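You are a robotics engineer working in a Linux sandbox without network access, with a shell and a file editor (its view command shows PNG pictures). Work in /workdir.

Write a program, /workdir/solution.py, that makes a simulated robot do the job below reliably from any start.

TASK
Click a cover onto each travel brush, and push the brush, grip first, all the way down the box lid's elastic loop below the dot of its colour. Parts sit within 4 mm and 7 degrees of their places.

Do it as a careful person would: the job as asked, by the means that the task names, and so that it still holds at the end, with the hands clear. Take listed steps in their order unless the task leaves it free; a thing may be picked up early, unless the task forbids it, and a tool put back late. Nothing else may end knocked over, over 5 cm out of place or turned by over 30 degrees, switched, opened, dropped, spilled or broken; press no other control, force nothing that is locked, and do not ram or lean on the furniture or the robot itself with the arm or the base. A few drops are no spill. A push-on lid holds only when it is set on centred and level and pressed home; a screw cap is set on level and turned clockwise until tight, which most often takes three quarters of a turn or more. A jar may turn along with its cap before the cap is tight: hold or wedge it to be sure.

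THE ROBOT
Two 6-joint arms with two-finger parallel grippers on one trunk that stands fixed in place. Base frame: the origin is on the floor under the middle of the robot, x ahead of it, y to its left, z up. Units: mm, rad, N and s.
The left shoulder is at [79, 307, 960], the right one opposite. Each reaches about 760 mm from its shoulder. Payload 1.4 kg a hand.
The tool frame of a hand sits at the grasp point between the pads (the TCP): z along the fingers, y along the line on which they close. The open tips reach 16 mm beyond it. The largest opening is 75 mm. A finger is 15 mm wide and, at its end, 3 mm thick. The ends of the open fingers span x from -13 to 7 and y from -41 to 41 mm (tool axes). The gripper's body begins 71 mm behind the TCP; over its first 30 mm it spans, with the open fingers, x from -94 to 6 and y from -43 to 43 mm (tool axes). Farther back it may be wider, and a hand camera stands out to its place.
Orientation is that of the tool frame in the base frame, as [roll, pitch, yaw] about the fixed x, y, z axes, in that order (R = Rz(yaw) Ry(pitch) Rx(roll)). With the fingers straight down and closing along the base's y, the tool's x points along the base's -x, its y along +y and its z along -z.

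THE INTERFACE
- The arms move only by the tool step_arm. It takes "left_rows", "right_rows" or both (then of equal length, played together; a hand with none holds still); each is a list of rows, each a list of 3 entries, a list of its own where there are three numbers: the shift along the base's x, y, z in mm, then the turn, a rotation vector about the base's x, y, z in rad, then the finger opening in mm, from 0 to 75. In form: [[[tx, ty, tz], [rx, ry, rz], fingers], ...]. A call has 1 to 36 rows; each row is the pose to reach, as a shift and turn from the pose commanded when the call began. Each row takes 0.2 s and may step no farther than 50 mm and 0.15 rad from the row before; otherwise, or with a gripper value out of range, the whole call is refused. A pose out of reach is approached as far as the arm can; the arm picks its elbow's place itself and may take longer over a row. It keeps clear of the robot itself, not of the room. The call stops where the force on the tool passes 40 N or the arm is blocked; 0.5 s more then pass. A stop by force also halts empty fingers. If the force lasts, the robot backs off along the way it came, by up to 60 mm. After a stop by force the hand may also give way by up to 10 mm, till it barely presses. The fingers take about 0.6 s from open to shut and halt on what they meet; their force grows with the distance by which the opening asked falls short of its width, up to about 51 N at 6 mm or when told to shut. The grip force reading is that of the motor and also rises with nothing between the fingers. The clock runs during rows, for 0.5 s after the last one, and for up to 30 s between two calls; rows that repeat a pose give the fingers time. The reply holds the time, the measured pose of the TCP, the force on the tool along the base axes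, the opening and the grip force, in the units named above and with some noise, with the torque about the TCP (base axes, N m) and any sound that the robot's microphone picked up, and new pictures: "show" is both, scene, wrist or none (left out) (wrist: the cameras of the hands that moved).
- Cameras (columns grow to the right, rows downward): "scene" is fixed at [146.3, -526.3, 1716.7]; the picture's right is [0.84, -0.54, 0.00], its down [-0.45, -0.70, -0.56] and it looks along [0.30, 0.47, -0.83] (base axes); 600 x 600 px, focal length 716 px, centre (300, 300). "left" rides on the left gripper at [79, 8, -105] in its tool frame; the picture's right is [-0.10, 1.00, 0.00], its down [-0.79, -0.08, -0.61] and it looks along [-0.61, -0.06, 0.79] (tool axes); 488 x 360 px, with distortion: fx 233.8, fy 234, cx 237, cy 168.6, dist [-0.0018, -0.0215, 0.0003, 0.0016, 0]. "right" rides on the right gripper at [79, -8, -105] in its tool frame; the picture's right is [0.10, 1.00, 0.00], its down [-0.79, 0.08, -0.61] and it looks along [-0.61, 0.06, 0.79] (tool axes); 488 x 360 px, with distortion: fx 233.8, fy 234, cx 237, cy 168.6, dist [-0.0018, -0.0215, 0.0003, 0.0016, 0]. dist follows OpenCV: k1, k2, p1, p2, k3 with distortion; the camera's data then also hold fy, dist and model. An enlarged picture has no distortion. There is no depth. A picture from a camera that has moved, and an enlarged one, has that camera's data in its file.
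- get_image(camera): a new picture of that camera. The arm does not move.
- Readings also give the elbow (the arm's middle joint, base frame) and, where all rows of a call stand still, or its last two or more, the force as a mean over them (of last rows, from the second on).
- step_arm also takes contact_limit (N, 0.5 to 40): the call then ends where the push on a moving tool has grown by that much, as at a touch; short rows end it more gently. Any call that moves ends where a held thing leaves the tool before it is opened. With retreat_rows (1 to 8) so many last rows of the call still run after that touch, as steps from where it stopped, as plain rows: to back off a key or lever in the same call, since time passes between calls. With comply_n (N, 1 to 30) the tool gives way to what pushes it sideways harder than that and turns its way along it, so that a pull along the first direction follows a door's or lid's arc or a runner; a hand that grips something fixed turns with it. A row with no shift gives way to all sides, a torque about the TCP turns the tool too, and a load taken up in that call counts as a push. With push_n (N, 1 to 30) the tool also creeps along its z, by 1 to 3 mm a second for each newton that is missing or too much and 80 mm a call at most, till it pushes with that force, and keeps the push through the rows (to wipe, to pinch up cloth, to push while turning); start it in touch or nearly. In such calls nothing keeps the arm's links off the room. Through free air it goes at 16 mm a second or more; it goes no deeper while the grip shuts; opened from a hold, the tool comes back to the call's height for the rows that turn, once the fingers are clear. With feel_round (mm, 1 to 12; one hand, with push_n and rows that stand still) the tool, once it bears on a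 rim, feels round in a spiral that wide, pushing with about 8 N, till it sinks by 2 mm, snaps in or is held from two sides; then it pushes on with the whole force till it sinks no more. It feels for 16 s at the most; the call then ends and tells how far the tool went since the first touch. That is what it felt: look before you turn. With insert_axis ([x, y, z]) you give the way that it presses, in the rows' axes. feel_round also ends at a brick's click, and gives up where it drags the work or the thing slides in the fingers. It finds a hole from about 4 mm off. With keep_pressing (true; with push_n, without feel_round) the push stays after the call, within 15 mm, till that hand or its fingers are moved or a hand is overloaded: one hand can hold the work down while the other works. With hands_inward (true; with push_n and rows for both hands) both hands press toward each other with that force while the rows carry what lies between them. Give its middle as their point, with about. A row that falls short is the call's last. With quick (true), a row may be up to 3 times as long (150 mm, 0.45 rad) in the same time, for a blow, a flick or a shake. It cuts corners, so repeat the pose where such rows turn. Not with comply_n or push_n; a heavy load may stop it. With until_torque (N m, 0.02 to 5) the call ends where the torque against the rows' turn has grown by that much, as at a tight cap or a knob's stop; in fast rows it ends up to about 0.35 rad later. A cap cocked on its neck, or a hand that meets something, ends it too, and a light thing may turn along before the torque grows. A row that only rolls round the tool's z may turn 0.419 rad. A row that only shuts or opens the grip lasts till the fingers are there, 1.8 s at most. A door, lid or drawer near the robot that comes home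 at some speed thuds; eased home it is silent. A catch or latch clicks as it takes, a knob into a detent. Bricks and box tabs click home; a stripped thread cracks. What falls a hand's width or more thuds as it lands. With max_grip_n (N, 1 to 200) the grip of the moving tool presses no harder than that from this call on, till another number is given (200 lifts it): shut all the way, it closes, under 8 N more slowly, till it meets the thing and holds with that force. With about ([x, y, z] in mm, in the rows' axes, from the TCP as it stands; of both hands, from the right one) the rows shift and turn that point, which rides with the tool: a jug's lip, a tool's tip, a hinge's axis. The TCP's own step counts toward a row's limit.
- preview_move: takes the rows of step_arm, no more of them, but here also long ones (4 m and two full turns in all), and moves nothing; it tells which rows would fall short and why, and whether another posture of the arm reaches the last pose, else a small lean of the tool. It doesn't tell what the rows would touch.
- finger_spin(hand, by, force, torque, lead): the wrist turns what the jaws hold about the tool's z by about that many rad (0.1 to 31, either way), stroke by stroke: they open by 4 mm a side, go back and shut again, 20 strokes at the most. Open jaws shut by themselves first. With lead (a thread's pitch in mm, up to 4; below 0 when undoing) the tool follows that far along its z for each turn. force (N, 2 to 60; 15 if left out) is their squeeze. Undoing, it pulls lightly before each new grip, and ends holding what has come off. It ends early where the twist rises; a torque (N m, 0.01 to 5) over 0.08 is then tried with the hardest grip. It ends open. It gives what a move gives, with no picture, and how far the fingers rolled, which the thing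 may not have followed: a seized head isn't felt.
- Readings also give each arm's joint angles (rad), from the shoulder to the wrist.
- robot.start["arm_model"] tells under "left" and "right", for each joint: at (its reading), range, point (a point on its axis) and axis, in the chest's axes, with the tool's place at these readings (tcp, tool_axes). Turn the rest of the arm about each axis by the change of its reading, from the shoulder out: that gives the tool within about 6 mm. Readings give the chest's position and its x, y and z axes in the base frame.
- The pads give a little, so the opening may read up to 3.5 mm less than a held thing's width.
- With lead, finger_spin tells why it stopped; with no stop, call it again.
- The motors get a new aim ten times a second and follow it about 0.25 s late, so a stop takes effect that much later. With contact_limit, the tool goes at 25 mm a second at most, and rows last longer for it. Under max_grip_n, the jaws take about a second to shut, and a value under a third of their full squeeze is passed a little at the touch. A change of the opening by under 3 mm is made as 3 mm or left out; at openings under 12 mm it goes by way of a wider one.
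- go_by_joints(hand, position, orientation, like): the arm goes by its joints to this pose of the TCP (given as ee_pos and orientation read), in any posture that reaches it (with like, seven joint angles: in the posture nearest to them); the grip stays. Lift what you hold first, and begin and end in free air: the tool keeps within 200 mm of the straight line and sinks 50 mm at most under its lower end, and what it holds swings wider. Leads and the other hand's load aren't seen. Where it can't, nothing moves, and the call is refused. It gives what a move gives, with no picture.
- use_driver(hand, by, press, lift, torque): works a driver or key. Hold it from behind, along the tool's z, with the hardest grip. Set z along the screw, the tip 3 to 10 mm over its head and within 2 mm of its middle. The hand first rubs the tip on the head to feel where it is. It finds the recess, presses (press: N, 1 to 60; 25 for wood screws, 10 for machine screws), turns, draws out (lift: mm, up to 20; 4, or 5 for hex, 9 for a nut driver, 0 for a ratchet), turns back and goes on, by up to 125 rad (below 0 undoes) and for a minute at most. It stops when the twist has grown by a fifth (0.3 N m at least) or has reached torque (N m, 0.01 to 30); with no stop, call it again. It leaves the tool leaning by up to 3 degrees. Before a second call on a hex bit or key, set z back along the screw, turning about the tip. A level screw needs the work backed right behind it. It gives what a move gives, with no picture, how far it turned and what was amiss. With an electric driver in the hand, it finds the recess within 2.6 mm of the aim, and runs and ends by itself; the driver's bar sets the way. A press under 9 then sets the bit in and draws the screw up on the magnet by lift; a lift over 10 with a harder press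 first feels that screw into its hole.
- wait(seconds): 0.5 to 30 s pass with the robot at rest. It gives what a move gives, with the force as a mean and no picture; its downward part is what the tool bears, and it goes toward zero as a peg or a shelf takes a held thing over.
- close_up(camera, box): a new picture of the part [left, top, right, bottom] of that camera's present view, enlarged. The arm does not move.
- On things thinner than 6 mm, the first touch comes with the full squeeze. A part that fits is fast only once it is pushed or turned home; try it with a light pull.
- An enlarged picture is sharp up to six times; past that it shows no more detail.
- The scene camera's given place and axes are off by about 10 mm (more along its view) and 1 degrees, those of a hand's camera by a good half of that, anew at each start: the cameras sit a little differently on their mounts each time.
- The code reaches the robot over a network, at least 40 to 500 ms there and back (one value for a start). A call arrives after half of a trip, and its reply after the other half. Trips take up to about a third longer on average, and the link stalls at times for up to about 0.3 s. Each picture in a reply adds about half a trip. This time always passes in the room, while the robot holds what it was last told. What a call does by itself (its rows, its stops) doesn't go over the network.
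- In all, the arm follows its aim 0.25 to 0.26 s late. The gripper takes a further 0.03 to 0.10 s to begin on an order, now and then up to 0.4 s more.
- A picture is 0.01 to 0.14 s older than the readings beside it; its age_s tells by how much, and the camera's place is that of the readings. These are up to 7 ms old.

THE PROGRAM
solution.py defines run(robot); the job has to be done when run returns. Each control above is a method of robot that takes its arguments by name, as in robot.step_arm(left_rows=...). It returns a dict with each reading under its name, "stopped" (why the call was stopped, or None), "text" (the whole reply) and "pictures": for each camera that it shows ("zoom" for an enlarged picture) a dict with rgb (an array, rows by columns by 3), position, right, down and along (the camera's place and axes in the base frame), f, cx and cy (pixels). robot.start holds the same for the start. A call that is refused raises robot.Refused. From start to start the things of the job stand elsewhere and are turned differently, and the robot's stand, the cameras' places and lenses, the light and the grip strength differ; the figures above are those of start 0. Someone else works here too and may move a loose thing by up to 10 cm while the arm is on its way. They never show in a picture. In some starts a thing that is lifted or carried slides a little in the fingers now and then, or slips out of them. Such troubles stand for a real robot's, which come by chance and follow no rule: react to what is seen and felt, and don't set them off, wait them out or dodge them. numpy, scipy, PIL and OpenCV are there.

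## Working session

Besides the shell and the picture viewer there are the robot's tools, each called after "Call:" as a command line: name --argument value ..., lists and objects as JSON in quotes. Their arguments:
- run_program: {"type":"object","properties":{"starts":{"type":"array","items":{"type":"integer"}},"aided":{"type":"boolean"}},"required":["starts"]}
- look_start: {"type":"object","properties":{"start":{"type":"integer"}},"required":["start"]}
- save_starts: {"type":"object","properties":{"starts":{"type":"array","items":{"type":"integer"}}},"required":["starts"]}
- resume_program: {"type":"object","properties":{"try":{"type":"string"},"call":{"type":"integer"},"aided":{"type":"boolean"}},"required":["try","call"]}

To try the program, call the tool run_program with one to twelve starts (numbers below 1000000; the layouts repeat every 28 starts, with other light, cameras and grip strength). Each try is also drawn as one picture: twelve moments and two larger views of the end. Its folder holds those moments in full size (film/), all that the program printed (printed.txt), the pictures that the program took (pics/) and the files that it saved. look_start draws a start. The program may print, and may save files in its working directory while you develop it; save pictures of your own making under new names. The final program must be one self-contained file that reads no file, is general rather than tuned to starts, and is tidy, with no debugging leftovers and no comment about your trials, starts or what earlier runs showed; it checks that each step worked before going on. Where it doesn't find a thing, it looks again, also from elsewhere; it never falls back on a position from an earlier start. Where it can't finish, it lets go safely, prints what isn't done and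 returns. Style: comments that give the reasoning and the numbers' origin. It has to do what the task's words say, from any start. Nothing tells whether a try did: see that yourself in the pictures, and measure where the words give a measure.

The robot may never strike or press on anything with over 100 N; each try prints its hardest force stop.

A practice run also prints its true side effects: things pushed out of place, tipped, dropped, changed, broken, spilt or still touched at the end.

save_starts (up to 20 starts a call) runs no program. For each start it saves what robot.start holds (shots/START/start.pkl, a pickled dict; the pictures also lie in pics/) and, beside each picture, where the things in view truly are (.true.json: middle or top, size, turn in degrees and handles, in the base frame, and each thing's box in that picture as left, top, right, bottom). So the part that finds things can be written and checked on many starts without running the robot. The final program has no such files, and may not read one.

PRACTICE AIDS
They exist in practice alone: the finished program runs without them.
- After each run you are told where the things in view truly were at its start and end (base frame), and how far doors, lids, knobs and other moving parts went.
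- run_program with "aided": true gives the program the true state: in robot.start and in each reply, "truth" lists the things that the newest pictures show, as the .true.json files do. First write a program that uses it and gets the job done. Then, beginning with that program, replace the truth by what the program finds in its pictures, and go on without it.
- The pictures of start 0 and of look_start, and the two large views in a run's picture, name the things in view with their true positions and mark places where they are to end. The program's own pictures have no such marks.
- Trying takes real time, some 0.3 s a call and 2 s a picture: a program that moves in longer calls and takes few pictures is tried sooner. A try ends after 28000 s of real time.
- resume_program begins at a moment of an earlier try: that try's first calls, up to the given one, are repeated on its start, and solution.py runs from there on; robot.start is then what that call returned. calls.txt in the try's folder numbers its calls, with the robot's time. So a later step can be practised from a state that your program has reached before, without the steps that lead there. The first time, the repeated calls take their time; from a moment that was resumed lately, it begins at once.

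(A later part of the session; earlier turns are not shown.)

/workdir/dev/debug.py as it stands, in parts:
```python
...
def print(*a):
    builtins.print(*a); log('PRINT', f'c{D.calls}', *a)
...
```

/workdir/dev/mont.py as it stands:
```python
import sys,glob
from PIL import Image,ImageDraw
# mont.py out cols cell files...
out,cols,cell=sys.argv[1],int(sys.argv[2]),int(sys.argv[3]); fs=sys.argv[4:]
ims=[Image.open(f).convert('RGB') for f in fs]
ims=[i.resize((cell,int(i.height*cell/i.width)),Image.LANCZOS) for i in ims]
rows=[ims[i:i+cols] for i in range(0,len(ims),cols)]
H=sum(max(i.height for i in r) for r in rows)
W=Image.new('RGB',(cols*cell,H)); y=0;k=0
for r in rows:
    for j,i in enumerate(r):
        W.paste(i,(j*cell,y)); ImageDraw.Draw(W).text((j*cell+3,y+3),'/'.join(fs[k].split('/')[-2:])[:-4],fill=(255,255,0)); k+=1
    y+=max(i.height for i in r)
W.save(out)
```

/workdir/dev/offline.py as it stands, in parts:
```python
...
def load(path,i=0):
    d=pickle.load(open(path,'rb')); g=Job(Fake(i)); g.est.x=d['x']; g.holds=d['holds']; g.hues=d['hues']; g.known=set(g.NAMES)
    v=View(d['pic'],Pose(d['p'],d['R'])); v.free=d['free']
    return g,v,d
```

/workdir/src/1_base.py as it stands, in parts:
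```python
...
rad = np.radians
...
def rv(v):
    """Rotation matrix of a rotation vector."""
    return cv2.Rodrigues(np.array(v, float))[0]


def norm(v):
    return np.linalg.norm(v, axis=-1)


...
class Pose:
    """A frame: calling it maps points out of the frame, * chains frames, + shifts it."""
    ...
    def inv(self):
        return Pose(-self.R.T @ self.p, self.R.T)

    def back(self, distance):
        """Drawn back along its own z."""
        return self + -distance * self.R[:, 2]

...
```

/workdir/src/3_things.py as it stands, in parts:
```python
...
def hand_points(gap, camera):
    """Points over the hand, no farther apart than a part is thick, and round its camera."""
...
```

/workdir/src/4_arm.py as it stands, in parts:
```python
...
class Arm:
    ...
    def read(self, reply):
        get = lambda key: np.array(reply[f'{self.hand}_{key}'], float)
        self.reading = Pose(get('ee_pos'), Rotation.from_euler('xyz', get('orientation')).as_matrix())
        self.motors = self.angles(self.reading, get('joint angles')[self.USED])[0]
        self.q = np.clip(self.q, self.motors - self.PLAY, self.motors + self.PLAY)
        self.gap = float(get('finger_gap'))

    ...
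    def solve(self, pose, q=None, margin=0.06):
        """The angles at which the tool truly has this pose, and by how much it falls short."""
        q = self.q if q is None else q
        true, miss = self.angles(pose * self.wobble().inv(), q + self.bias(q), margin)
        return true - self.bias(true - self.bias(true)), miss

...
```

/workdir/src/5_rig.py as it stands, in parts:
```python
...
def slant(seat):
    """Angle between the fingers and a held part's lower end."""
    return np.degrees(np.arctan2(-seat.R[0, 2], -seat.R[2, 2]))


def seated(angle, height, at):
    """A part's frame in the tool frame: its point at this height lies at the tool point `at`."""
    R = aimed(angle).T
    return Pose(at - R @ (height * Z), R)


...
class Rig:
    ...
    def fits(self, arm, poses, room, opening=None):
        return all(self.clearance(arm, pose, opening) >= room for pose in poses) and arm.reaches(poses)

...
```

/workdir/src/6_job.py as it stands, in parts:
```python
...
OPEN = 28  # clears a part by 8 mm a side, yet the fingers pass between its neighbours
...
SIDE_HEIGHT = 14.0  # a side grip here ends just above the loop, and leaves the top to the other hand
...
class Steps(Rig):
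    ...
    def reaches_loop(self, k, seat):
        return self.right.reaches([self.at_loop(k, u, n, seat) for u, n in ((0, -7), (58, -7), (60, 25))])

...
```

```bash
cd /workdir && cat dev/debug.py dev/offline.py dev/plan.py dev/res.py dev/e6.py; ls runs | tail -30
```

```text
# ================= DEBUG (development only) =================
import pickle, time, builtins, sys, traceback
np.set_printoptions(precision=2, suppress=True, linewidth=200)
_log = open('log.txt', 'w')
def log(*a):
    builtins.print(*a, file=_log, flush=True)
class D: count = 0; calls = 0; last = None; truth = None; job = None; tag = ''; keep = False
def print(*a):
    builtins.print(*a); log('PRINT', f'c{D.calls}', *a)
def overlay(view, model, pose, scale=1.5):
    im = cv2.resize(view.rgb, None, fx=scale, fy=scale, interpolation=cv2.INTER_CUBIC).copy()
    fr = cv2.resize(view.free, im.shape[1::-1], interpolation=cv2.INTER_NEAREST)
    cv2.drawContours(im, cv2.findContours(fr, cv2.RETR_LIST, cv2.CHAIN_APPROX_NONE)[0], -1, (0, 160, 255), 1)
    if model is not None:
        P, uv, n, tag = trace(view, model, pose)
        if len(P):
            d, g = seek(view, uv, n, 2)
            for p, dd, gg in zip(uv, d, g):
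                cv2.circle(im, tuple(((p + .5) * scale * 8 - 4).astype(int)), 9, (0, 255, 0) if abs(dd) < 1.2 and gg > .04 else (255, 0, 255), -1, cv2.LINE_AA, 3)
    return im
def save(name, im):
    D.count += 1
    cv2.imwrite(f'{D.count:03d}_{name}.jpg', np.ascontiguousarray(im[..., ::-1]), [1, 88])
def dump(name, view, **more):
    g = D.job
    pickle.dump(dict(pic=dict(rgb=view.rgb, f=view.f, cx=view.centre[0] + .5, cy=view.centre[1] + .5), p=view.cam.p, R=view.cam.R, free=view.free,
                     x=g.est.x, holds={k: list(v) for k, v in g.holds.items()}, hues=list(g.hues), **more), open(f'{D.count:03d}_{name}.pkl', 'wb'))
def report(name, views, model, fit, pose, about):
    save(name, np.hstack([overlay(v, model, fit.pose) for v in views]))
    if fit.score < 0.55 or D.keep: dump(name, views[0], fp=fit.pose.p, fR=fit.pose.R, pp=pose.p, pR=pose.R)
    moved = fit.pose.minus(pose, about) @ np.kron(np.eye(2), pose.R) * [1, 1, 1, 57, 57, 57]
    log(f'   [{D.count:03d} c{D.calls}] {name} score {fit.score:.2f} n {len(fit.hits)} at', fit.pose.p.round(1), 'sd', np.sqrt(np.diag(fit.cov))[:3].round(1), 'moved', moved.round(1))
_locate = locate
def locate(views, model, pose, about, *a, **k):
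    fit = _locate(views, model, pose, about, *a, **k)
    f = sys._getframe(1); fit.size = f.f_locals.get('size')
    if f.f_code.co_name in ('sight', 'calibrate'): report(f.f_locals.get('name', 'fingers'), views, model, fit, pose, about)
    return fit
_fit_part = fit_part
def fit_part(view, kind, pose, height, deviations, low=-GRIP):
    fit = _fit_part(view, kind, pose, height, deviations, low)
    if sys._getframe(1).f_code.co_name == 'measure': report(kind + (str(fit.size) if kind == 'brush' else ''), [view], lambda s: draw_part(s, kind, low, fit.size), fit, pose, height * Z)
    return fit
def patch(cls, name, before=None, after=None):
    f = getattr(cls, name)
    def w(self, *a, **k):
        if before: before(self, *a, **k)
        r = f(self, *a, **k)
        if after: after(self, r, *a, **k)
        return r
    setattr(cls, name, w)
def _called(self, r, name, **k):
    D.job = self; D.calls += 1
    if 'left_ee_pos' in r: D.last = r
    if r.get('truth'): D.truth = r['truth']
    if r.get('stopped'): log('   STOP', D.calls, r['stopped'])
    for s in r['text'].split('\n'):
        if any(w in s.lower() for w in ('click', 'sound', 'thud', 'short', 'slid', 'slip', 'heard')): log('   TEXT', D.calls, s[:300])
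patch(Rig, 'call', after=_called)
def _brief(g): return ' '.join(''.join('-' if not x else {'covered': 'C'}.get(x, x[0]) for x in g.holds[n]) for n in ('pegs', 'stand', 'lid'))
for _n in ('fetch_cover', 'set_cover', 'take_cover', 'click', 'hand_over', 'push_in', 'take_stock', 'find', 'regroup', 'pick_up', 'search', 'lay_down', 'mend', 'regrip', 'finish'):
    if hasattr(Job, _n):
        patch(Job, _n, before=lambda s, *a, n=_n, **k: log(f'== {n} c{D.calls} t{D.last["clock"] if D.last else 0}', *[getattr(x, 'hand', x) for x in a if not isinstance(x, Pose)], _brief(s)))
patch(Rig, 'check_load', after=lambda s, r, arm: log('      seat', arm.hand, 'h %.1f' % held_at(arm.seat), arm.seat(held_at(arm.seat) * Z).round(1), 'slant %.1f' % slant(arm.seat), 'gap', arm.gap))
patch(Steps, 'take_top', before=lambda s, arm, name, k, seat, heading: log('      take_top', name, k, 'slant %.0f heading %.0f' % (slant(seat), heading)))
patch(Steps, 'loop_for', after=lambda s, r, c: log('      hue %.0f ->' % np.degrees(hue(c)), r, c))
def _stock(s, r, name, view, frame):
    dump('stock_' + name, view, fp=frame.p, fR=frame.R); log('      STOCK', name, r, s.holds[name])
patch(Steps, 'read_lid', after=_stock); patch(Steps, 'read_block', after=_stock)
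def _line(arm, r, goal, *a, **k):
    n = sys._getframe(2).f_code.co_name
    F = np.array(r[arm.hand + '_contact_force'])
    if n == 'push_home':
        lid = arm.rig.frame('lid'); log(f'      c{D.calls} push aim', lid.inv()((goal * arm.seat)(-GRIP * Z)).round(1), 'at', lid.inv()(arm.part()(-GRIP * Z)).round(1), 'F', (F @ lid.R).round(0))
    if n in ('set_cover', 'lift', 'pick_up'): log(f'      c{D.calls} {n} off', arm.pose().minus(goal, arm.seat.p if arm.load else (0, 0, 0))[:3].round(1), 'F', F)
patch(Arm, 'line', after=_line)
def scene(g, name, P=(400, 0, 800), size=750):
    c = g.robot.start['pictures']['scene']; d = np.array(P) - c['position']; z = d @ c['along']
    u = c['cx'] + c['f'] * (d @ c['right']) / z; v = c['cy'] + c['f'] * (d @ c['down']) / z; h = min(300, size / 2 * c['f'] / z)
    u = np.clip(u, h, 600 - h); v = np.clip(v, h, 600 - h)
    save(name, g.call('close_up', camera='scene', box=[float(x) for x in (u - h, v - h, u + h, v + h)])['pictures']['zoom']['rgb'])
def _trouble(g):
    scene(g, 'trouble')
    for arm in (g.left, g.right): save('trouble_' + arm.hand, overlay(arm.look(), None, None))
patch(Job, 'regroup', before=_trouble)
import glob,pickle,json,sys
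src=''.join(open(f).read() for f in sorted(glob.glob('/workdir/src/[1-9]*.py')))
exec(src)
np.set_printoptions(precision=2,suppress=True,linewidth=200)
class Fake:
    Refused=KeyError
    def __init__(s,i): s.start=pickle.load(open(f'/workdir/shots/{i}/start.pkl','rb'))
def layout(i):
    T={}
    for c in ('scene','left','right'):
        t=json.load(open(f'/workdir/shots/{i}/pics/000_{c}.true.json'))
        for x in (t if isinstance(t,list) else t['things']): T[x['name']]=x
    return T
def rig(i):
    g=Job(Fake(i)); T=layout(i)
    if 'walnut sketch box' in T: c=T['walnut sketch box']['centre']; g.est.reset('lid',[c[0]+110,c[1],0],[1,1,1]); g.known.add('lid')
    for n,k in (('stand','drilled brush stand'),('pegs','cover peg block')):
        if k in T: t=T[k]; g.est.reset(n,[*t['centre'][:2],rad(t['yaw']+90)],[1,1,1]); g.known.add(n)
    return g
def load(path,i=0):
    d=pickle.load(open(path,'rb')); g=Job(Fake(i)); g.est.x=d['x']; g.holds=d['holds']; g.hues=d['hues']; g.known=set(g.NAMES)
    v=View(d['pic'],Pose(d['p'],d['R'])); v.free=d['free']
    return g,v,d
exec(open('/workdir/dev/offline.py').read())
import time
class Done(Exception): pass
for i in (map(int,sys.argv[1:]) if sys.argv[1:] else range(28)):
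    g=rig(i); t=time.time()
    if len(g.known)<3: print(i,'unknown',g.known); continue
    for a in (g.left,g.right): a.q=a.solve(g.PARK[a.hand])[0]
    out=[]
    g.park=lambda a:None; g.lift=lambda *a:None; g.check_load=lambda a:None; g.identify=lambda *a:None; g.click=lambda k:None
    def take_top(arm,name,k,seat,heading):
        look=g.standing(name,k,heading)*seat.inv()*Pose([20,0,-60])+30*Z
        ok=g.fits(arm,[look],12,OPEN) and arm.frames(look,[g.standing(name,k,0,0).p])
        out.append(f"{arm.hand[0]}{k}:{slant(seat):.0f}/{heading-arm.heading(g.standing(name,k,0).p):.0f}{'' if ok else '!'}"); arm.seat=seat; g.holds[name][k]=None if name=='pegs' else 'brush'
    g.take_top=take_top
    try:
        for n in range(4):
            g.fetch_cover(); R=g.right
            k=next(k for spare in (15,0) for k in g.brushes() if g.within_reach(R,k,R.seat,spare))
            R.load='cover'; h=R.heading(g.standing('stand',k,0).p); slot=lambda z:g.standing('stand',k,h,z)
            a=g.stand_off(R,slot(135)*R.seat.inv(),h,[slot(0).p-40*ahead(h)]); b=g.stand_off(R,slot(124)*R.seat.inv(),h,[slot(45).p]); R.load=None
            out.append('>'+'/'.join('X' if p is None else '%.0f'%norm(((p*R.seat).p-slot(0).p)[:2]) for p in (a,b)))
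            g.holds['stand'][k]='covered'; g.take_cover(); g.holds['stand'][g.brushes()[0]]=None
        g.left.load='covered'
        for k in range(4):
            s=next(s for s in map(side_seat,range(90,121,4)) if g.reaches_loop(k,s)); gv,tk=g.meeting(g.left,s)
            out.append('%.0f(%.0f,%.0f,%.0f)'%(slant(s),np.degrees(norm(gv.minus(tk)[3:])),np.degrees(np.arccos(tk.R[2,2])),np.degrees(np.arctan2(tk.R[1,2],tk.R[0,2]))) if k in (0,3) else '')
    except Trouble as e: out.append('FAIL '+str(e))
    print(i,' '.join(out),'%.0fs'%(time.time()-t),flush=True)
import sys,glob,re
for d in sorted(glob.glob(f'/workdir/runs/{sys.argv[1]}*')):
    print(d.split('/')[-1]); step=''
    for l in open(d+'/log.txt'):
        if l.startswith('=='): step=' '.join(l.split()[1:3])
        if any(w in l for w in ('PRINT','STOP','Error')) or ('TEXT' in l and 'heard: snap' not in l): print('  ',step,'|',l.strip()[:170])
        m=re.search(r'\[(\d+) c\d+\] (\S+) score (\S+).*moved \[(.*)\]',l)
        if m and len(sys.argv)>2 and m[2]!='fingers' and 'find' not in step:
            v=[abs(float(x)) for x in m[4].split()]; big=m[2] in ('stand','pegs','lid')
            if float(m[3])<0.6 or max(v[:3])>(14 if big else 7 if 'hand' in step else 3.5) or max(v[3:])>4: print('  ',step,'|',m[1],m[2],m[3],m[4])
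def run(robot):
    g = Job(robot); R = g.right
    while not R.load: g.step()
    k = next(k for k in g.brushes() if g.within_reach(R, k, R.seat, 15)); hd = R.heading(g.standing('stand', k, 0).p)
    goal = lambda h: g.standing('stand', k, hd, h) * R.seat.inv() + -45 * ahead(hd)
    Rh = rv(Z * rad(hd))
    def show(tag, h):
        want = R.solve(goal(h))[0]
        log(tag, h, 'off', (R.pose().minus(goal(h), R.seat.p)[:3] @ Rh).round(1), 'dq', (1000 * (R.q - want)).round(0), 'lead', (1000 * (R.command - R.motors)).round(0))
    g.travel(R, goal(150))
    log('per10mm', 1000 * (R.solve(goal(100))[0] - R.solve(goal(110))[0]), 'band', 1000 * R.band(R.q))
    log('J', (Rh.T @ (R.chain(R.q)[1][:3] + np.cross(R.chain(R.q)[1][3:].T, R.pose().R @ R.seat.p).T)).round(0).tolist())
    for rep in range(2):
        R.line(goal(124) + -20 * ahead(hd), 10); R.line(goal(122), 10); R.settle(goal(118), R.seat.p, Z); show('A set', 118)
        for h in (100, 88, 76, 64):
            R.line(goal(h), 3); show('A line', h); R.settle(goal(h), R.seat.p, Z, 1.2, 1.5, 2)
    for step, rows in ((4, 2), (4, 6), (10, 8)):
        R.line(goal(150), 10); R.line(goal(140), 3); show('B begin', 140); last = 140
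        for h in range(140 - step, 95, -step):
            d = R.solve(goal(h))[0] - R.q; s = np.sign(R.solve(goal(h))[0] - R.solve(goal(last))[0]); d = np.where(d * s > 0, d, 0)
            c = R.command; R.send([c + d * (i + 1) / rows for i in range(rows)] + [c + d]); show(f'B{step},{rows}', h); last = h
    g.travel(R, goal(150))
013_start0
013_start26
014_start0
014_start26
015_start0
015_start26
016_start10
016_start11
016_start2
016_start26
016_start27
016_start5
016_start6
016_start7
017_start0
018_start10
018_start11
018_start2
018_start26
019_start1
019_start11
019_start13
019_start14
019_start15
019_start16
019_start3
019_start4
019_start8
019_start9
020_start14
```

View /workdir/start0/pics/000_scene.png

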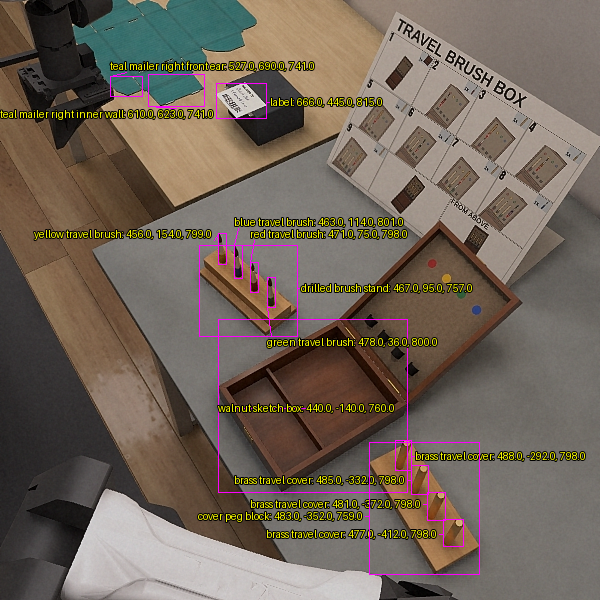

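```bash
cd /workdir && grep -n -B12 "cannot meet" runs/019_start9/log.txt | head -40; cat runs/020_start14/log.txt | tail -70
```

```text
232-   TEXT 313 heard: snap
233-      c315 lift off [-1.3  0.4 -1.9] F [ 1.1  0.6 -2.6]
234-      c316 lift off [-1.8  0.5 -1. ] F [ 0.8 -0.4 -2.9]
235-      c317 lift off [-1.3  0.4 -0.5] F [ 0.7 -1.1 -2.4]
236-      c318 lift off [-1.4  0.4 -0.3] F [ 1.1  0.  -3.1]
237-   [092 c319] covered score 0.83 n 143 at [368.3 208.7 919.5] sd [1.3 0.4 0.7] moved [-0.1 -0.   0.1  0.1 -0.6  0. ]
238-   [093 c320] covered score 0.83 n 143 at [368.2 208.7 919.4] sd [1.1 0.4 0.6] moved [-0.1 -0.   0.   0.1 -0.5  0. ]
239-      seat left h 55.0 [0.9 0.1 6.3] slant 18.9 gap 10.5
240-   [094 c321] covered score 0.83 n 143 at [368.2 208.7 919.5] sd [1.  0.4 0.6] moved [-0.2 -0.1  0.1  0.1 -0.1 -0. ]
241-      seat left h 55.0 [1.  0.1 6.2] slant 18.8 gap 10.5
242-      hue 5 -> 3 [109.  55.  49.]
243-== hand_over c321 t562.8 left c--- b--- h-h-
244:PRINT c321 Trouble: the hands cannot meet
--
249-== take_stock c328 t578.0 pegs c--- b--- h-h-
250-   [099 c330] pegs score 0.88 n 162 at [ 358.5 -217.3  741.7] sd [0.4 0.1 0.5] moved [-1.2 -1.2 -0.5 -0.3  0.5  0.2]
251-      STOCK pegs True ['cover', None, None, None]
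252-== take_stock c330 t587.5 lid c--- b--- h-h-
253-   [100 c332] lid score 0.87 n 296 at [450.2   0.6 782. ] sd [0.3 0.2 0.5] moved [-0.   0.3 -0.2  0.3 -0.1 -0. ]
254-      hue -136 -> 0 [ 34.   60.5 130. ]
255-      hue 43 -> 2 [169.  124.5  20. ]
256-      STOCK lid True ['home', None, 'home', None]
257-   [101 c333] covered score 0.84 n 143 at [246.3 376.9 951.4] sd [0.8 0.2 0.8] moved [-0.4 -0.1  0.2  0.1 -0.1 -0. ]
258-      seat left h 54.7 [1.4 0.1 6.1] slant 18.7 gap 10.5
259-      hue 7 -> 3 [102.   30.   19.5]
260-== hand_over c333 t594.6 left c--- b--- h-h-
261:PRINT c333 Trouble: the hands cannot meet
--
266-== take_stock c339 t603.0 pegs c--- b--- h-h-
267-   [106 c341] pegs score 0.88 n 162 at [ 358.4 -217.4  741.5] sd [0.4 0.1 0.5] moved [-1.2 -1.  -0.9 -0.3  0.5  0. ]
268-      STOCK pegs True ['cover', None, None, None]
269-== take_stock c341 t612.5 lid c--- b--- h-h-
270-   [107 c343] lid score 0.87 n 297 at [450.3   0.6 782.3] sd [0.3 0.2 0.5] moved [ 0.2  0.5 -0.1  0.4 -0.1  0. ]
271-      hue -136 -> 0 [ 40.5  70.5 147.5]
272-      hue 43 -> 2 [192.  141.   24.5]
273-      STOCK lid True ['home', None, 'home', None]
274-   [108 c344] covered score 0.83 n 144 at [246.1 377.  951.7] sd [0.8 0.2 0.8] moved [-0.3 -0.1  0.1  0.  -0.1 -0. ]
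275-      seat left h 54.6 [1.7 0.1 6. ] slant 18.6 gap 10.5
276-      hue 6 -> 3 [103.5  28.5  19.5]
277-== hand_over c344 t619.6 left c--- b--- h-h-
   [003 c6] fingers score 0.83 n 112 at [-1.9 -3.   1.2] sd [0.2 0.1 0.3] moved [-1.9 -3.   1.2  0.1 -0.  -0.2]
   [004 c8] fingers score 0.80 n 112 at [ 0.1 -0.1  0.2] sd [0.1 0.1 0.1] moved [ 0.1 -0.1  0.2 -0.1 -0.  -0.2]
== find c8 t8.4 stand cccc bbbb ----
   [005 c12] stand score 0.88 n 347 at [450.5 190.9 736.7] sd [0.5 0.1 0.7] moved [ 7.6  1.8 -3.3 -0.6  1.2  1.6]
== find c12 t12.7 pegs cccc bbbb ----
   [006 c16] pegs score 0.94 n 329 at [ 448.4 -249.4  741.9] sd [0.4 0.1 0.6] moved [ 4.1 -2.3  1.4  1.4 -0.5  2.8]
== find c16 t19.3 lid cccc bbbb ----
   [007 c19] lid score 0.91 n 318 at [497.2 -41.9 780.6] sd [0.7 0.2 0.6] moved [ 7.9 -4.9 -5.3 -0.1  0.4 -1.8]
== take_stock c19 t23.8 stand cccc bbbb ----
   [008 c22] stand score 0.85 n 357 at [455.7 188.7 738.4] sd [0.3 0.1 0.5] moved [-2.8 -5.3 -1.  -0.6  0.7  0. ]
      STOCK stand True ['brush', 'brush', 'brush', 'brush']
== take_stock c22 t31.9 pegs cccc bbbb ----
   [009 c25] pegs score 0.94 n 345 at [ 440.  -256.5  738.9] sd [0.2 0.1 0.3] moved [-2.9 -0.  -1.3 -0.2  0.5 -0.1]
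      STOCK pegs True ['cover', 'cover', 'cover', 'cover']
== take_stock c25 t41.1 lid cccc bbbb ----
   [010 c27] lid score 0.89 n 292 at [498.2 -42.1 780.9] sd [0.3 0.2 0.5] moved [ 0.1 -3.3 -1.1  0.7 -0.4  0.1]
      STOCK lid True [None, None, None, None]
== fetch_cover c27 t46.4 cccc bbbb ----
      take_top pegs 3 slant 40 heading 15
   [011 c29] pegs score 0.94 n 324 at [ 439.9 -255.4  741.4] sd [0.3 0.1 0.2] moved [-1.3  1.  -0.7  0.1  0.2 -0.1]
   [012 c31] pegs score 0.93 n 327 at [ 441.2 -255.4  742.1] sd [0.2 0.1 0.2] moved [ 0.2  0.2 -0.5  0.  -0.  -0.2]
   [013 c32] cover score 0.86 n 128 at [ 435.2 -196.   760.1] sd [0.4 0.2 0.4] moved [-0.4 -0.   0.1  0.  -0.5  0. ]
   [014 c37] cover score 0.84 n 128 at [ 435.4 -195.7  759.8] sd [0.4 0.2 0.3] moved [ 0.2  0.2 -0.2  0.  -0.5  0. ]
      c39 lift off [0.9 0.1 0. ] F [ 0.9  0.  -4.4]
      c40 lift off [ 0.2 -0.1  0. ] F [ 0.7 -1.  -3.7]
      c41 lift off [-0.4 -0.4  0.3] F [ 0.8 -1.  -3.5]
      c42 lift off [ 0.7 -0.3  0.8] F [ 1.5 -0.7 -3.3]
   [015 c43] cover score 0.79 n 82 at [ 434.7 -197.   870. ] sd [1.1 0.3 0.2] moved [-0.  -0.1 -0.6 -0.1 -0.2 -0. ]
      seat right h 58.5 [ 0.9 -0.1  5.9] slant 39.2 gap 10.6
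per10mm [ -0.     7.61  27.78 -35.35   0.     0.  ] band [11.2  29.93 17.4  23.   22.2  15.8 ]
J [[-3.0, -66.0, -278.0, -274.0, 3.0, -1.0], [557.0, 0.0, 1.0, 1.0, -216.0, 83.0], [0.0, -536.0, -379.0, -127.0, -4.0, 2.0]]
A set 118 off [ 0.3 -0.2 -0.4] dq [ -1.   9. -15.  13.  -0.   0.] lead [ -9. -38.  -4.  20.   5.  -4.]
A line 100 off [-2.3 -1.1 -0.5] dq [-2. -4.  7.  2. -0.  0.] lead [ -4.   9.  12. -26.   5.  -4.]
A line 88 off [ 0.3 -0.8  1. ] dq [ -2.  -9.  15. -16.  -1.   0.] lead [  7.  34.   1. -10.   5.  -3.]
A line 76 off [-0.2 -0.2 -0.1] dq [-1.  0. -0.  1. -1.  0.] lead [  6.  29.  11. -20.   6.  -4.]
A line 64 off [ 0.2 -0.2  0.8] dq [-1. -2. -0.  0. -1.  0.] lead [  7.  30.  11. -20.   7.  -5.]
A set 118 off [-0.   0.3  0.8] dq [  2.   4. -11.  11.   4.   5.] lead [ 1. 34. -2. 16. 18.  4.]
A line 100 off [-1.7  0.3 -3.4] dq [2. 5. 1. 3. 4. 5.] lead [ -3.  25.  10. -21. -11. -15.]
A line 88 off [-0.2  0.1  0.5] dq [ 2. -1.  0.  1.  5.  4.] lead [ -5.  30.  10. -18. -17. -18.]
A line 76 off [-0.3  0.   0.2] dq [ 2. -3.  4. -3.  5.  2.] lead [ -8.  32.   6. -15. -21. -18.]
A line 64 off [-0.4 -0.1 -0.3] dq [ 2.  1. -1.  2.  5.  2.] lead [-10.  29.   9. -18. -21. -18.]
B begin 140 off [-0.3 -1.9  0.1] dq [-5. -4.  6. -4. -5. -4.] lead [  7. -37.   3. -13.  12.   6.]
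B4,2 136 off [ 0.7 -1.9  2.5] dq [-5. -5.  0. -2. -5. -4.] lead [  7. -33.   2. -12.  12.   6.]
B4,2 132 off [ 0.9 -2.   6.5] dq [ -5.  -6. -13.  12.  -3.  -2.] lead [  6. -28.  15. -24.   9.   4.]
B4,2 128 off [ 0.1 -1.4  4.6] dq [-4. -8. -3.  6. -3. -2.] lead [  5. -20.  19. -30.  10.   6.]
B4,2 124 off [-0.2 -1.4  2. ] dq [-4. -9. 11. -8. -3. -2.] lead [  5. -10.   8. -22.  10.   8.]
B4,2 120 off [ 1.1 -1.4  6.5] dq [ -4. -11.  -3.   3.  -3.  -2.] lead [  5.  -0.  12. -24.  10.   8.]
B4,2 116 off [ 2.3 -1.4  6. ] dq [ -3. -13.   7. -11.  -3.  -2.] lead [  5.  13.   4. -13.  11.   8.]
B4,2 112 off [ 0.2 -1.1  6.1] dq [ -3. -15.   6.  -2.  -3.  -2.] lead [  4.  28.  -1. -12.  10.   7.]
B4,2 108 off [-1.  -1.   3.1] dq [-3. -4. -6. 12. -3. -2.] lead [  4.  33.   6. -24.  10.   7.]
B4,2 104 off [ 0.8 -1.   1.9] dq [-3. -0. -6.  4. -3. -2.] lead [  4.  33.  11. -28.  13.   8.]
B4,2 100 off [ 1.4 -0.3 -1.1] dq [-2.  5. -2. -5. -3. -1.] lead [  6.  28.  13. -24.  16.   9.]
B4,2 96 off [ 0.5 -0.3 -0.9] dq [-2.  1.  3. -5. -3. -1.] lead [  6.  29.  10. -19.  16.  10.]
B begin 140 off [ 1.4 -0.8  5.8] dq [ -1.  -3. -15.  11.   1.  -1.] lead [  7.   8.  21. -27.  12.  12.]
B4,6 136 off [-1.7 -0.3 -2.4] dq [ 0. -3. 13. -7.  1. -1.] lead [  6.  11.   8. -20.  13.  15.]
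B4,6 132 off [-1.7  0.5  1.3] dq [ 1. -4.  1.  7.  2.  2.] lead [  4.  15.   7. -27.  10.  11.]
B4,6 128 off [3.1 0.4 5.3] dq [ 2. -6. -4. -5.  3.  2.] lead [  3.  22.  12. -22.   9.  11.]
B4,6 124 off [1.6 0.6 3.5] dq [ 2. -7.  4. -7.  3.  3.] lead [  3.  29.   8. -15.  10.   9.]
B4,6 120 off [-0.7  0.6  1.1] dq [ 2. -3.  1.  2.  3.  3.] lead [  3.  32.   7. -17.  10.  11.]
B4,6 116 off [0.9 0.6 1.2] dq [  2.   4. -11.   8.   3.   3.] lead [  3.  28.  19. -25.  10.  11.]
B4,6 112 off [-1.7  0.6 -3.3] dq [ 2.  1.  9. -5.  3.  3.] lead [  3.  31.   9. -20.   7.  10.]
B4,6 108 off [-1.7  0.6 -0.9] dq [ 2.  2. -3.  9.  3.  3.] lead [  2.  27.  13. -29.   5.   8.]
B4,6 104 off [2.7 0.6 3.6] dq [  2.   1. -13.   5.   3.   3.] lead [  0.  26.  25. -34.   3.   5.]
B4,6 100 off [-1.   0.5 -3.8] dq [  2.  -2.  20. -19.   3.   3.] lead [ -1.  28.   5. -15.   0.   4.]
B4,6 96 off [-2.3  0.5 -4.5] dq [ 2.  2. 12. -7.  3.  2.] lead [ -2.  26.   3. -13.  -1.   3.]
B begin 140 off [-0.4  0.3 -0.4] dq [  1.  -5.  12. -10.   1.   0.] lead [ -4.  24.   0. -10. -11.  -6.]
B10,8 130 off [1.6 0.4 7.7] dq [  1.  -6. -16.  13.   1.   1.] lead [ -6.  29.  17. -24. -15.  -8.]
B10,8 120 off [-1.3  0.4 -2.8] dq [ 1.  5. -1.  4.  1.  1.] lead [ -5.  24.  17. -27. -14.  -9.]
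B10,8 110 off [-0.2  0.8  1.1] dq [ 1. -1. -3.  5. -1.  1.] lead [ -6.  25.  21. -33. -10.  -7.]
B10,8 100 off [0.4 0.9 0.4] dq [ 1. -1.  1. -2. -1.  1.] lead [ -6.  26.  20. -30.  -9.  -7.]
```

```bash
cd /workdir && cat > dev/meet.py <<'EOF'
exec(open('/workdir/dev/offline.py').read())
import glob
g,v,d=load(sorted(glob.glob('/workdir/runs/019_start9/*stock_lid.pkl'))[-1],9)
for a in (g.left,g.right): a.q=a.solve(g.PARK[a.hand])[0]
L,R=g.left,g.right
L.load='covered'; L.opening=0
print(g.est['lid'], L.mount.p, R.mount.p)
for h in (60,57,55,52):
  L.seat=seated(18.7,h,np.array([1.4,0,6.1]))
  for k in (0,3):
    s=next(s for s in map(side_seat,range(90,121,4)) if g.reaches_loop(k,s))
    giver,taker,seat=L,R,s
    at=[np.clip(g.est['lid'][0] - 190, 330, 420), -20, 985]
    out=[]
    for apart, tilt, heading in itertools.product((80, 100, 120, 140), (50, 70, 30, 90), (55, 30, 80, 5)):
        part = Pose(at, rv(Z * rad(heading)) @ rv(Y * rad(tilt))) * Pose(-SIDE_HEIGHT * Z)
        faced = {R: part, L: part * Pose(R=rv(-Z * rad(apart)))}
        gives, takes = faced[giver] * giver.seat.inv(), faced[taker] * seat.inv()
        if g.fits(giver, [gives], 30) and g.fits(taker, [takes, takes.back(90)], 30, OPEN):
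            hand, points = cKDTree(gives(hand_points(12, giver.mount.p))), hand_points(OPEN, taker.mount.p)
            room = 9 + 0.12 * norm(points)
            m=[(hand.query(takes.back(d)(points))[0]-room) for d in (0,30,60)]
            i=np.argmin(m[0])
            out.append(f'{apart}/{tilt}/{heading}:{min(x.min() for x in m):.0f}@{norm(points[i]):.0f}')
    print(h,k,'slant %.0f'%slant(s),' '.join(out))
EOF
python3 dev/meet.py
```

```text
[449.76  -0.12  -0.01] [  78.77    8.35 -104.95] [  79.32   -8.33 -104.23]
60 0 slant 90 80/50/55:2@62 80/50/80:2@62 80/30/55:2@62 80/30/80:2@62 100/50/55:1@47 100/50/80:1@47 100/30/55:1@47 100/30/80:1@47 120/50/55:0@62 120/50/80:0@62 120/30/55:0@62 120/30/80:0@62 140/50/55:-2@93 140/50/80:-2@93 140/30/55:-2@93 140/30/80:-2@93
60 3 slant 90 80/50/55:2@62 80/50/80:2@62 80/30/55:2@62 80/30/80:2@62 100/50/55:1@47 100/50/80:1@47 100/30/55:1@47 100/30/80:1@47 120/50/55:0@62 120/50/80:0@62 120/30/55:0@62 120/30/80:0@62 140/50/55:-2@93 140/50/80:-2@93 140/30/55:-2@93 140/30/80:-2@93
57 0 slant 90 80/50/55:0@62 80/50/80:0@62 80/30/55:0@62 80/30/80:0@62 100/50/55:0@47 100/50/80:0@47 100/30/55:0@47 100/30/80:0@47 120/50/55:-1@62 120/50/80:-1@62 120/30/55:-1@62 120/30/80:-1@62 140/50/55:-4@93 140/50/80:-4@93 140/30/55:-4@93 140/30/80:-4@93
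57 3 slant 90 80/50/55:0@62 80/50/80:0@62 80/30/55:0@62 80/30/80:0@62 100/50/55:0@47 100/50/80:0@47 100/30/55:0@47 100/30/80:0@47 120/50/55:-1@62 120/50/80:-1@62 120/30/55:-1@62 120/30/80:-1@62 140/50/55:-4@93 140/50/80:-4@93 140/30/55:-4@93 140/30/80:-4@93
55 0 slant 90 80/50/55:-1@62 80/50/80:-1@62 80/30/55:-1@62 80/30/80:-1@62 100/50/55:-1@33 100/50/80:-1@33 100/30/55:-1@33 100/30/80:-1@33 120/50/55:-2@62 120/50/80:-2@62 120/30/55:-2@62 120/30/80:-2@62 140/50/55:-6@93 140/50/80:-6@93 140/30/55:-6@93 140/30/80:-6@93
55 3 slant 90 80/50/55:-1@62 80/50/80:-1@62 80/30/55:-1@62 80/30/80:-1@62 100/50/55:-1@33 100/50/80:-1@33 100/30/55:-1@33 100/30/80:-1@33 120/50/55:-2@62 120/50/80:-2@62 120/30/55:-2@62 120/30/80:-2@62 140/50/55:-6@93 140/50/80:-6@93 140/30/55:-6@93 140/30/80:-6@93
52 0 slant 90 80/50/55:-2@62 80/50/80:-2@62 80/30/55:-2@62 80/30/80:-2@62 100/50/55:-2@33 100/50/80:-2@33 100/30/55:-2@33 100/30/80:-2@33 120/50/55:-4@62 120/50/80:-4@62 120/30/55:-4@62 120/30/80:-4@62 140/50/55:-8@93 140/50/80:-8@93 140/30/55:-8@93 140/30/80:-8@93
52 3 slant 90 80/50/55:-2@62 80/50/80:-2@62 80/30/55:-2@62 80/30/80:-2@62 100/50/55:-2@33 100/50/80:-2@33 100/30/55:-2@33 100/30/80:-2@33 120/50/55:-4@62 120/50/80:-4@62 120/30/55:-4@62 120/30/80:-4@62 140/50/55:-8@93 140/50/80:-8@93 140/30/55:-8@93 140/30/80:-8@93
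```

```bash
cd /workdir && grep -n -A16 "== set_cover" runs/019_start14/log.txt | cut -c1-190 | head -120
```

```text
32:== set_cover c44 t74.9 right ccc- bbbb ----
33-   [016 c46] stand score 0.86 n 299 at [451.9 185.  743.9] sd [0.5 0.6 0.6] moved [-7.2 -4.5  1.8  0.7  0.2 -1. ]
34-   [017 c47] cover score 0.79 n 82 at [371.4  70.  874.9] sd [0.8 0.8 0.3] moved [-0.1 -0.   0.  -0.1  0.   0. ]
35-      seat right h 58.2 [ 1.3 -0.2  5.6] slant 38.9 gap 10.6
36-   [018 c49] cover score 0.79 n 82 at [442.  109.7 864.5] sd [0.8 0.8 0.3] moved [-0.   0.1  0.  -0.  -0.1  0. ]
37-      seat right h 58.2 [ 1.3 -0.1  5.6] slant 38.8 gap 10.6
38-   [019 c50] brush2 score 0.74 n 101 at [465.2 121.6 798. ] sd [0.6 0.6 1. ] moved [ 0.  -0.3  0.2  0.   0.4 -0. ]
39-      c51 set_cover off [-1.  -0.4 -1.8] F [-7.6 -5.7 -2.3]
40-      c55 set_cover off [6.7 7.  7.1] F [5.1 5.1 3.9]
41-      c58 set_cover off [15.6 16.3 15.8] F [ 3.1  1.8 10.2]
42-PRINT c60 Trouble: the cover did not go over the brush
43-== regroup c63 t98.0 ccc- bbbb ----
44-== take_stock c65 t104.2 stand ccc- bbbb ----
45-   [023 c68] stand score 0.79 n 356 at [455.1 180.4 741.4] sd [0.3 0.1 0.5] moved [ 0.3 -0.3 -0.4 -0.1  0.   0. ]
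46-      STOCK stand True ['brush', 'brush', 'brush', 'brush']
47-== take_stock c68 t113.7 lid ccc- bbbb ----
48-   [024 c70] lid score 0.87 n 292 at [493.  -47.3 784.9] sd [0.3 0.2 0.5] moved [-1.1 -1.6  4.8 -0.4 -0.2 -0.1]
--
50:== set_cover c70 t122.1 right ccc- bbbb ----
51-   [025 c73] stand score 0.85 n 293 at [457.2 182.  742. ] sd [0.6 0.7 0.8] moved [ 0.9  0.1  0.8  0.2 -0.1 -0. ]
52-   [026 c74] cover score 0.79 n 82 at [365.6  62.  873.5] sd [0.8 0.8 0.3] moved [-0.1  0.  -0.1 -0.  -0.   0. ]
53-      seat right h 58.3 [ 1.4 -0.2  5.5] slant 38.7 gap 10.6
54-   [027 c76] cover score 0.79 n 82 at [444.1 106.8 861.4] sd [0.8 0.8 0.3] moved [-0.1  0.1  0.  -0.  -0.   0. ]
55-      seat right h 58.2 [ 1.4 -0.1  5.5] slant 38.7 gap 10.6
56-   [028 c77] brush2 score 0.71 n 93 at [465.7 121.5 796.3] sd [0.7 0.7 1.1] moved [-1.1 -0.1 -0.9  0.  -0.7 -0. ]
57-      c78 set_cover off [-0.8 -1.6 -1.4] F [-7.3 -6.7 -1.9]
58-      c82 set_cover off [-1.5 -2.8 -1.7] F [ 0.2 -1.   1.5]
59-      c85 set_cover off [-3.5 -4.3 -6.1] F [-1.4 -2.3  1.9]
60-      c88 set_cover off [-1.  -1.2 -0. ] F [-0.7 -0.4  1.4]
61-      c91 set_cover off [-2.8 -2.7 -3.1] F [-0.2 -0.6  2.1]
62-   TEXT 95 heard: thud
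63-== take_stock c95 t165.1 pegs ccc- Cbbb ----
64-   [029 c97] pegs score 0.93 n 283 at [ 440.3 -260.3  740. ] sd [0.3 0.1 0.4] moved [-0.6 -2.2 -1.2 -0.6  0.5 -0. ]
65-      STOCK pegs True ['cover', 'cover', 'cover', None]
66-== take_cover c97 t169.9 ccc- Cbbb ----
--
94:== set_cover c130 t232.0 right cc-- bbbb ----
95-   [044 c132] stand score 0.85 n 298 at [454.6 184.  742.6] sd [0.5 0.6 0.6] moved [-1.4  2.   1.6  0.5  0.2 -0.1]
96-   [045 c133] cover score 0.79 n 80 at [369.7  63.6 872.4] sd [0.7 0.8 0.2] moved [-0.1  0.   0.  -0.1  0.   0. ]
97-      seat right h 56.2 [ 1.1 -0.2  5.7] slant 39.2 gap 10.8
98-   [046 c135] cover score 0.79 n 80 at [443.1 109.2 861.4] sd [0.7 0.8 0.2] moved [ 0.   0.1 -0.  -0.  -0.1  0. ]
99-      seat right h 56.2 [ 1.1 -0.2  5.7] slant 39.0 gap 10.8
100-   [047 c136] brush2 score 0.75 n 99 at [465.7 122.1 796.4] sd [0.6 0.6 1.1] moved [-0.7  0.  -0.4  0.1 -0.2  0. ]
101-      c137 set_cover off [-1.  -0.6 -1.3] F [-7.4 -6.5 -1.3]
102-      c141 set_cover off [0.2 0.5 2.7] F [1.2 0.7 2.7]
103-      c142 set_cover off [-2.3 -0.8  0.5] F [-0.3  0.   2. ]
104-      c145 set_cover off [0.2 0.8 0.8] F [-0.4  0.9  1.9]
105-      c146 set_cover off [-0.5  0.2 -1.1] F [-0.2  0.9  1.9]
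106-== take_cover c148 t260.7 cc-- Cbbb ----
107-      take_top stand 0 slant 20 heading -24
108-   [048 c151] stand score 0.81 n 281 at [455.6 181.5 741.1] sd [0.3 0.2 0.5] moved [-0.1 -0.2  0.3  0.2  0.8  0.3]
109-   [049 c153] stand score 0.78 n 259 at [455.6 180.7 741.2] sd [0.3 0.2 0.5] moved [-1.1 -0.4  0.3  0.1  0.5  0.3]
110-   [050 c154] covered score 0.84 n 158 at [467.  122.1 797.8] sd [0.4 0.2 0.8] moved [-0.4  0.   0.7 -0.1  0.1  0. ]
--
120:== set_cover c169 t291.9 left cc-- bbbb ----
121-   [055 c171] stand score 0.84 n 352 at [457.8 182.8 740.8] sd [0.3 0.2 0.5] moved [ 0.7  1.4 -0.3  0.4 -0.2 -0.1]
122-   [056 c172] cover score 0.79 n 78 at [401.3 232.7 876.2] sd [1.1 0.3 0.6] moved [-0.1 -0.   0.   0.1 -0.  -0. ]
123-      seat left h 58.3 [-0.   0.1  6.6] slant 19.7 gap 10.9
124-   [057 c174] cover score 0.79 n 78 at [431.5 239.1 863.3] sd [1.1 0.2 0.6] moved [ 0.  -0.1 -0.   0.1 -0.  -0. ]
125-      seat left h 58.3 [-0.   0.1  6.6] slant 19.7 gap 10.9
126-   [058 c175] brush1 score 0.72 n 82 at [447.6 240.9 797.3] sd [0.7 0.2 1.2] moved [ 0.2  0.2  0.3 -0.  -0.2  0. ]
127-      c176 set_cover off [ 0.1 -0.6 -0.8] F [-6.3 -0.1 -0.9]
128-      c179 set_cover off [0.5 0.9 0.9] F [ 1.1 -0.1  1.8]
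129-      c180 set_cover off [1.  0.8 1.5] F [-0.1 -0.9  2.7]
130-      c182 set_cover off [ 0.1 -0.2  1.3] F [-0.1 -0.1  2. ]
131-      c183 set_cover off [ 0.8 -0.3  0.2] F [ 1.  -0.7  2.1]
132-      c184 set_cover off [ 0.8 -0.3 -0.7] F [ 1.2 -0.9  3. ]
133-== click c184 t313.5 3 cc-- bbbb ----
134-   TEXT 187 heard: snap
135-      c189 lift off [-1.   0.2 -1.1] F [ 0.2 -1.1 -2.9]
136-      c190 lift off [ 0.3  0.  -0.5] F [ 0.1 -0.3 -2.9]
--
185:== set_cover c260 t432.1 right c--- bbb- --h-
186-   [079 c262] stand score 0.82 n 243 at [455.9 182.5 743.2] sd [0.5 0.5 0.6] moved [-1.2  0.9  2.   0.7  0.2  0.1]
187-   [080 c263] cover score 0.78 n 80 at [354.   90.6 871.5] sd [0.7 0.8 0.2] moved [ 0.   0.1 -0.1 -0.  -0.1  0. ]
188-      seat right h 57.1 [ 0.6 -0.2  6.1] slant 40.3 gap 10.9
189-   [081 c265] cover score 0.78 n 80 at [437.9 145.4 863.6] sd [0.7 0.8 0.2] moved [-0.   0.   0.  -0.1 -0.   0. ]
190-      seat right h 57.1 [ 0.7 -0.2  6. ] slant 40.3 gap 10.9
191-   [082 c266] brush0 score 0.75 n 92 at [459.5 160.6 797.1] sd [0.6 0.6 1. ] moved [-0.6  0.  -0.1  0.3  0.1 -0. ]
192-      c267 set_cover off [-0.6 -0.4 -1.4] F [-8.1 -7.9 -2.5]
193-      c269 set_cover off [-2.3 -2.5 -7.1] F [1.6 1.8 0.4]
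194-      c272 set_cover off [1.1 1.5 5.3] F [ 0.6 -0.4  2.1]
195-      c274 set_cover off [0.3 0.4 2.6] F [ 0.  -0.1  2.4]
196-      c275 set_cover off [0.9 0.9 2.1] F [-0.4  0.3  2.9]
197-== take_cover c279 t463.2 c--- bCb- --h-
198-      take_top stand 1 slant 20 heading -19
199-   [083 c282] stand score 0.84 n 293 at [457.6 180.2 740.7] sd [0.3 0.1 0.5] moved [ 0.9 -0.4 -0.5 -0.5 -0.1 -0.2]
200-   [084 c284] stand score 0.84 n 285 at [456.8 180.4 740.5] sd [0.3 0.2 0.5] moved [-0.3 -0.5 -0.7 -0.2 -0.  -0.2]
201-   [085 c285] covered score 0.85 n 158 at [460.4 161.4 798.4] sd [0.4 0.2 0.7] moved [0.1 0.1 1.2 0.  0.3 0. ]
--
210:== set_cover c299 t493.7 left c--- bbb- --h-
211-   [089 c301] stand score 0.85 n 274 at [457.6 182.3 741.3] sd [0.3 0.1 0.5] moved [ 0.9  1.1  0.1  0.  -0.1  0.1]
212-   [090 c302] cover score 0.79 n 76 at [410.2 199.7 875.2] sd [1.1 0.3 0.6] moved [-0.1 -0.1  0.   0.1 -0.  -0. ]
213-      seat left h 55.7 [0.2 0.1 6.5] slant 19.1 gap 10.8
214-   [091 c304] cover score 0.79 n 76 at [438.9 202.7 864.2] sd [1.1 0.3 0.6] moved [-0.  -0.1  0.   0.1 -0.  -0. ]
215-      seat left h 55.7 [0.2 0.1 6.5] slant 19.1 gap 10.8
216-   [092 c305] brush3 score 0.68 n 88 at [453.6 201.1 797. ] sd [0.7 0.2 1.2] moved [-0.3 -0.6 -0.2  0.1  0.1 -0. ]
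217-      c306 set_cover off [-0.1 -0.5 -0.6] F [-6.7  1.  -1.9]
218-      c311 set_cover off [ 1.2 -0.3  1.2] F [-0.4 -0.1  2.1]
219-      c313 set_cover off [ 1.6 -0.5  1.6] F [0.9 0.1 2.1]
220-      c316 set_cover off [ 0.5 -0.2  0.5] F [1.2 0.5 2.2]
221-      c317 set_cover off [ 0.2 -0.4  1.9] F [0.2 0.4 2.3]
222-      c318 set_cover off [-0.6 -0.4  0.8] F [ 0.2 -0.1  1.4]
223-== click c318 t519.9 2 c--- bbb- --h-
224-   TEXT 321 heard: snap
225-      c323 lift off [ 0.6  0.1 -0.6] F [ 0.  -0.1 -3.2]
226-      c324 lift off [ 0.1  0.2 -1. ] F [ 0.5  0.5 -3.3]
--
275:== set_cover c384 t629.7 right ---- bb-- h-h-
276-   [112 c386] stand score 0.86 n 219 at [455.5 182.4 742.8] sd [0.6 0.7 0.7] moved [-1.5  0.5  1.6  0.7  0.2  0.1]
277-   [113 c387] cover score 0.79 n 80 at [365.2  61.8 872.9] sd [0.8 0.8 0.3] moved [-0.1  0.1  0.  -0.  -0.1  0. ]
278-      seat right h 57.5 [ 0.6 -0.2  6.2] slant 38.5 gap 10.8
279-   [114 c389] cover score 0.79 n 80 at [442.9 107.8 861.9] sd [0.8 0.8 0.3] moved [-0.   0.  -0.  -0.  -0.1  0. ]
280-      seat right h 57.5 [ 0.6 -0.2  6.1] slant 38.4 gap 10.8
281-   [115 c390] brush2 score 0.76 n 96 at [466.5 121.6 797.3] sd [0.6 0.6 1.1] moved [-0.1 -0.   0.1  0.2  0.4 -0. ]
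282-      c391 set_cover off [-2.4 -1.1 -2.5] F [-7.1 -6.7 -2.1]
283-      c394 set_cover off [6.5 8.7 5.8] F [1.9 2.1 5.7]
284-      c397 set_cover off [ 9.9 12.1 16.4] F [1.8 2.6 7.1]
285-PRINT c399 Trouble: the cover did not go over the brush
286-== regroup c402 t653.0 ---- bb-- h-h-
```

```bash
cd /workdir && python3 -c "
import json
t=json.load(open('shots/14/pics/000_scene.true.json'))
for x in (t if isinstance(t,list) else t['things']): print(x)
" | cut -c1-260 | head -20; ls runs/019_start14 | head -30
```

```text
{'name': 'walnut sketch box', 'centre': [390.0, -40.0, 760.0], 'size': [176.0, 219.0, 40.0], 'yaw': -90.0, 'tilt': 0, 'foot_top_z': [740.0, 780.0], 'box': [298, 291, 440, 417]}
{'name': 'red travel brush', 'centre': [461.0, 166.0, 798.0], 'size': [12.0, 12.0, 92.0], 'yaw': -80.0, 'tilt': 0, 'foot_top_z': [752.0, 844.0], 'box': [271, 384, 278, 404]}
{'name': 'yellow travel brush', 'centre': [447.0, 245.0, 799.0], 'size': [12.0, 12.0, 94.0], 'yaw': -80.0, 'tilt': 0, 'foot_top_z': [752.0, 846.0], 'box': [248, 421, 256, 441]}
{'name': 'green travel brush', 'centre': [468.0, 127.0, 800.0], 'size': [12.0, 12.0, 96.0], 'yaw': -80.0, 'tilt': 0, 'foot_top_z': [752.0, 848.0], 'box': [282, 365, 289, 387]}
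{'name': 'blue travel brush', 'centre': [454.0, 206.0, 801.0], 'size': [12.0, 12.0, 98.0], 'yaw': -80.0, 'tilt': 0, 'foot_top_z': [752.0, 850.0], 'box': [260, 400, 268, 422]}
{'name': 'brass travel cover', 'centre': [442.0, -192.0, 798.0], 'size': [12.0, 12.0, 80.0], 'yaw': -85.0, 'tilt': 0, 'foot_top_z': [758.0, 838.0], 'box': [384, 265, 394, 293]}
{'name': 'brass travel cover', 'centre': [445.0, -232.0, 798.0], 'size': [12.0, 12.0, 80.0], 'yaw': -85.0, 'tilt': 0, 'foot_top_z': [758.0, 838.0], 'box': [393, 253, 403, 281]}
{'name': 'brass travel cover', 'centre': [448.0, -272.0, 798.0], 'size': [12.0, 12.0, 80.0], 'yaw': -85.0, 'tilt': 0, 'foot_top_z': [758.0, 838.0], 'box': [401, 242, 412, 269]}
{'name': 'brass travel cover', 'centre': [452.0, -312.0, 798.0], 'size': [12.0, 12.0, 80.0], 'yaw': -85.0, 'tilt': 0, 'foot_top_z': [758.0, 838.0], 'box': [409, 230, 420, 258]}
{'name': 'cover peg block', 'centre': [447.0, -252.0, 759.0], 'size': [170.0, 70.0, 39.0], 'yaw': -85.0, 'tilt': 0, 'foot_top_z': [740.0, 779.0], 'box': [367, 244, 429, 310]}
{'name': 'first toggle clip', 'centre': [570.0, -595.0, 773.0], 'handles': [[562.0, -595.0, 764.0]], 'moves': 'turns', 'axis': [0.0, -1.0, 0.0], 'pivot': [588.0, -595.0, 782.0], 'now': 115.0, 'shut_open': [0.0, 115.0], 'box': [421, 160, 435, 175]}
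{'name': 'label', 'centre': [616.0, 545.0, 815.0], 'size': [80.0, 66.0, 0.0], 'yaw': -90.0, 'tilt': 0, 'foot_top_z': [815.0, 816.0], 'box': [8, 476, 59, 544]}
{'name': 'drilled brush stand', 'centre': [458.0, 186.0, 757.0], 'size': [170.0, 70.0, 34.0], 'yaw': -80.0, 'tilt': 0, 'foot_top_z': [740.0, 774.0], 'box': [230, 369, 308, 457]}
{'name': 'steel brush washer', 'centre': [622.0, -595.0, 773.0], 'size': [80.0, 74.0, 66.0], 'yaw': -90.0, 'tilt': 0, 'foot_top_z': [740.0, 806.0], 'box': [396, 142, 426, 178]}
{'name': 'third toggle clip', 'centre': [653.0, -547.0, 773.0], 'handles': [[657.0, -540.0, 764.0]], 'moves': 'turns', 'axis': [-0.87, 0.5, 0.0], 'pivot': [644.0, -563.0, 782.0], 'now': 115.0, 'shut_open': [0.0, 115.0], 'box': [386, 158, 400, 171]}
001_fingers.jpg
002_fingers.jpg
003_fingers.jpg
004_fingers.jpg
005_stand.jpg
006_pegs.jpg
007_lid.jpg
008_stand.jpg
008_stock_stand.pkl
009_pegs.jpg
009_stock_pegs.pkl
010_lid.jpg
010_stock_lid.pkl
011_pegs.jpg
012_pegs.jpg
013_cover.jpg
014_cover.jpg
015_cover.jpg
016_stand.jpg
017_cover.jpg
018_cover.jpg
019_brush2.jpg
020_trouble.jpg
021_trouble_left.jpg
022_trouble_right.jpg
023_stand.jpg
023_stock_stand.pkl
024_lid.jpg
024_stock_lid.pkl
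025_stand.jpg
```

```bash
cd /workdir && python3 dev/mont.py /tmp/m.png 3 520 runs/019_start14/018_cover.jpg runs/019_start14/019_brush2.jpg runs/019_start14/016_stand.jpg runs/019_start14/020_trouble.jpg runs/019_start14/022_trouble_right.jpg runs/019_start14/021_trouble_left.jpg
```

```text
(no output)
```

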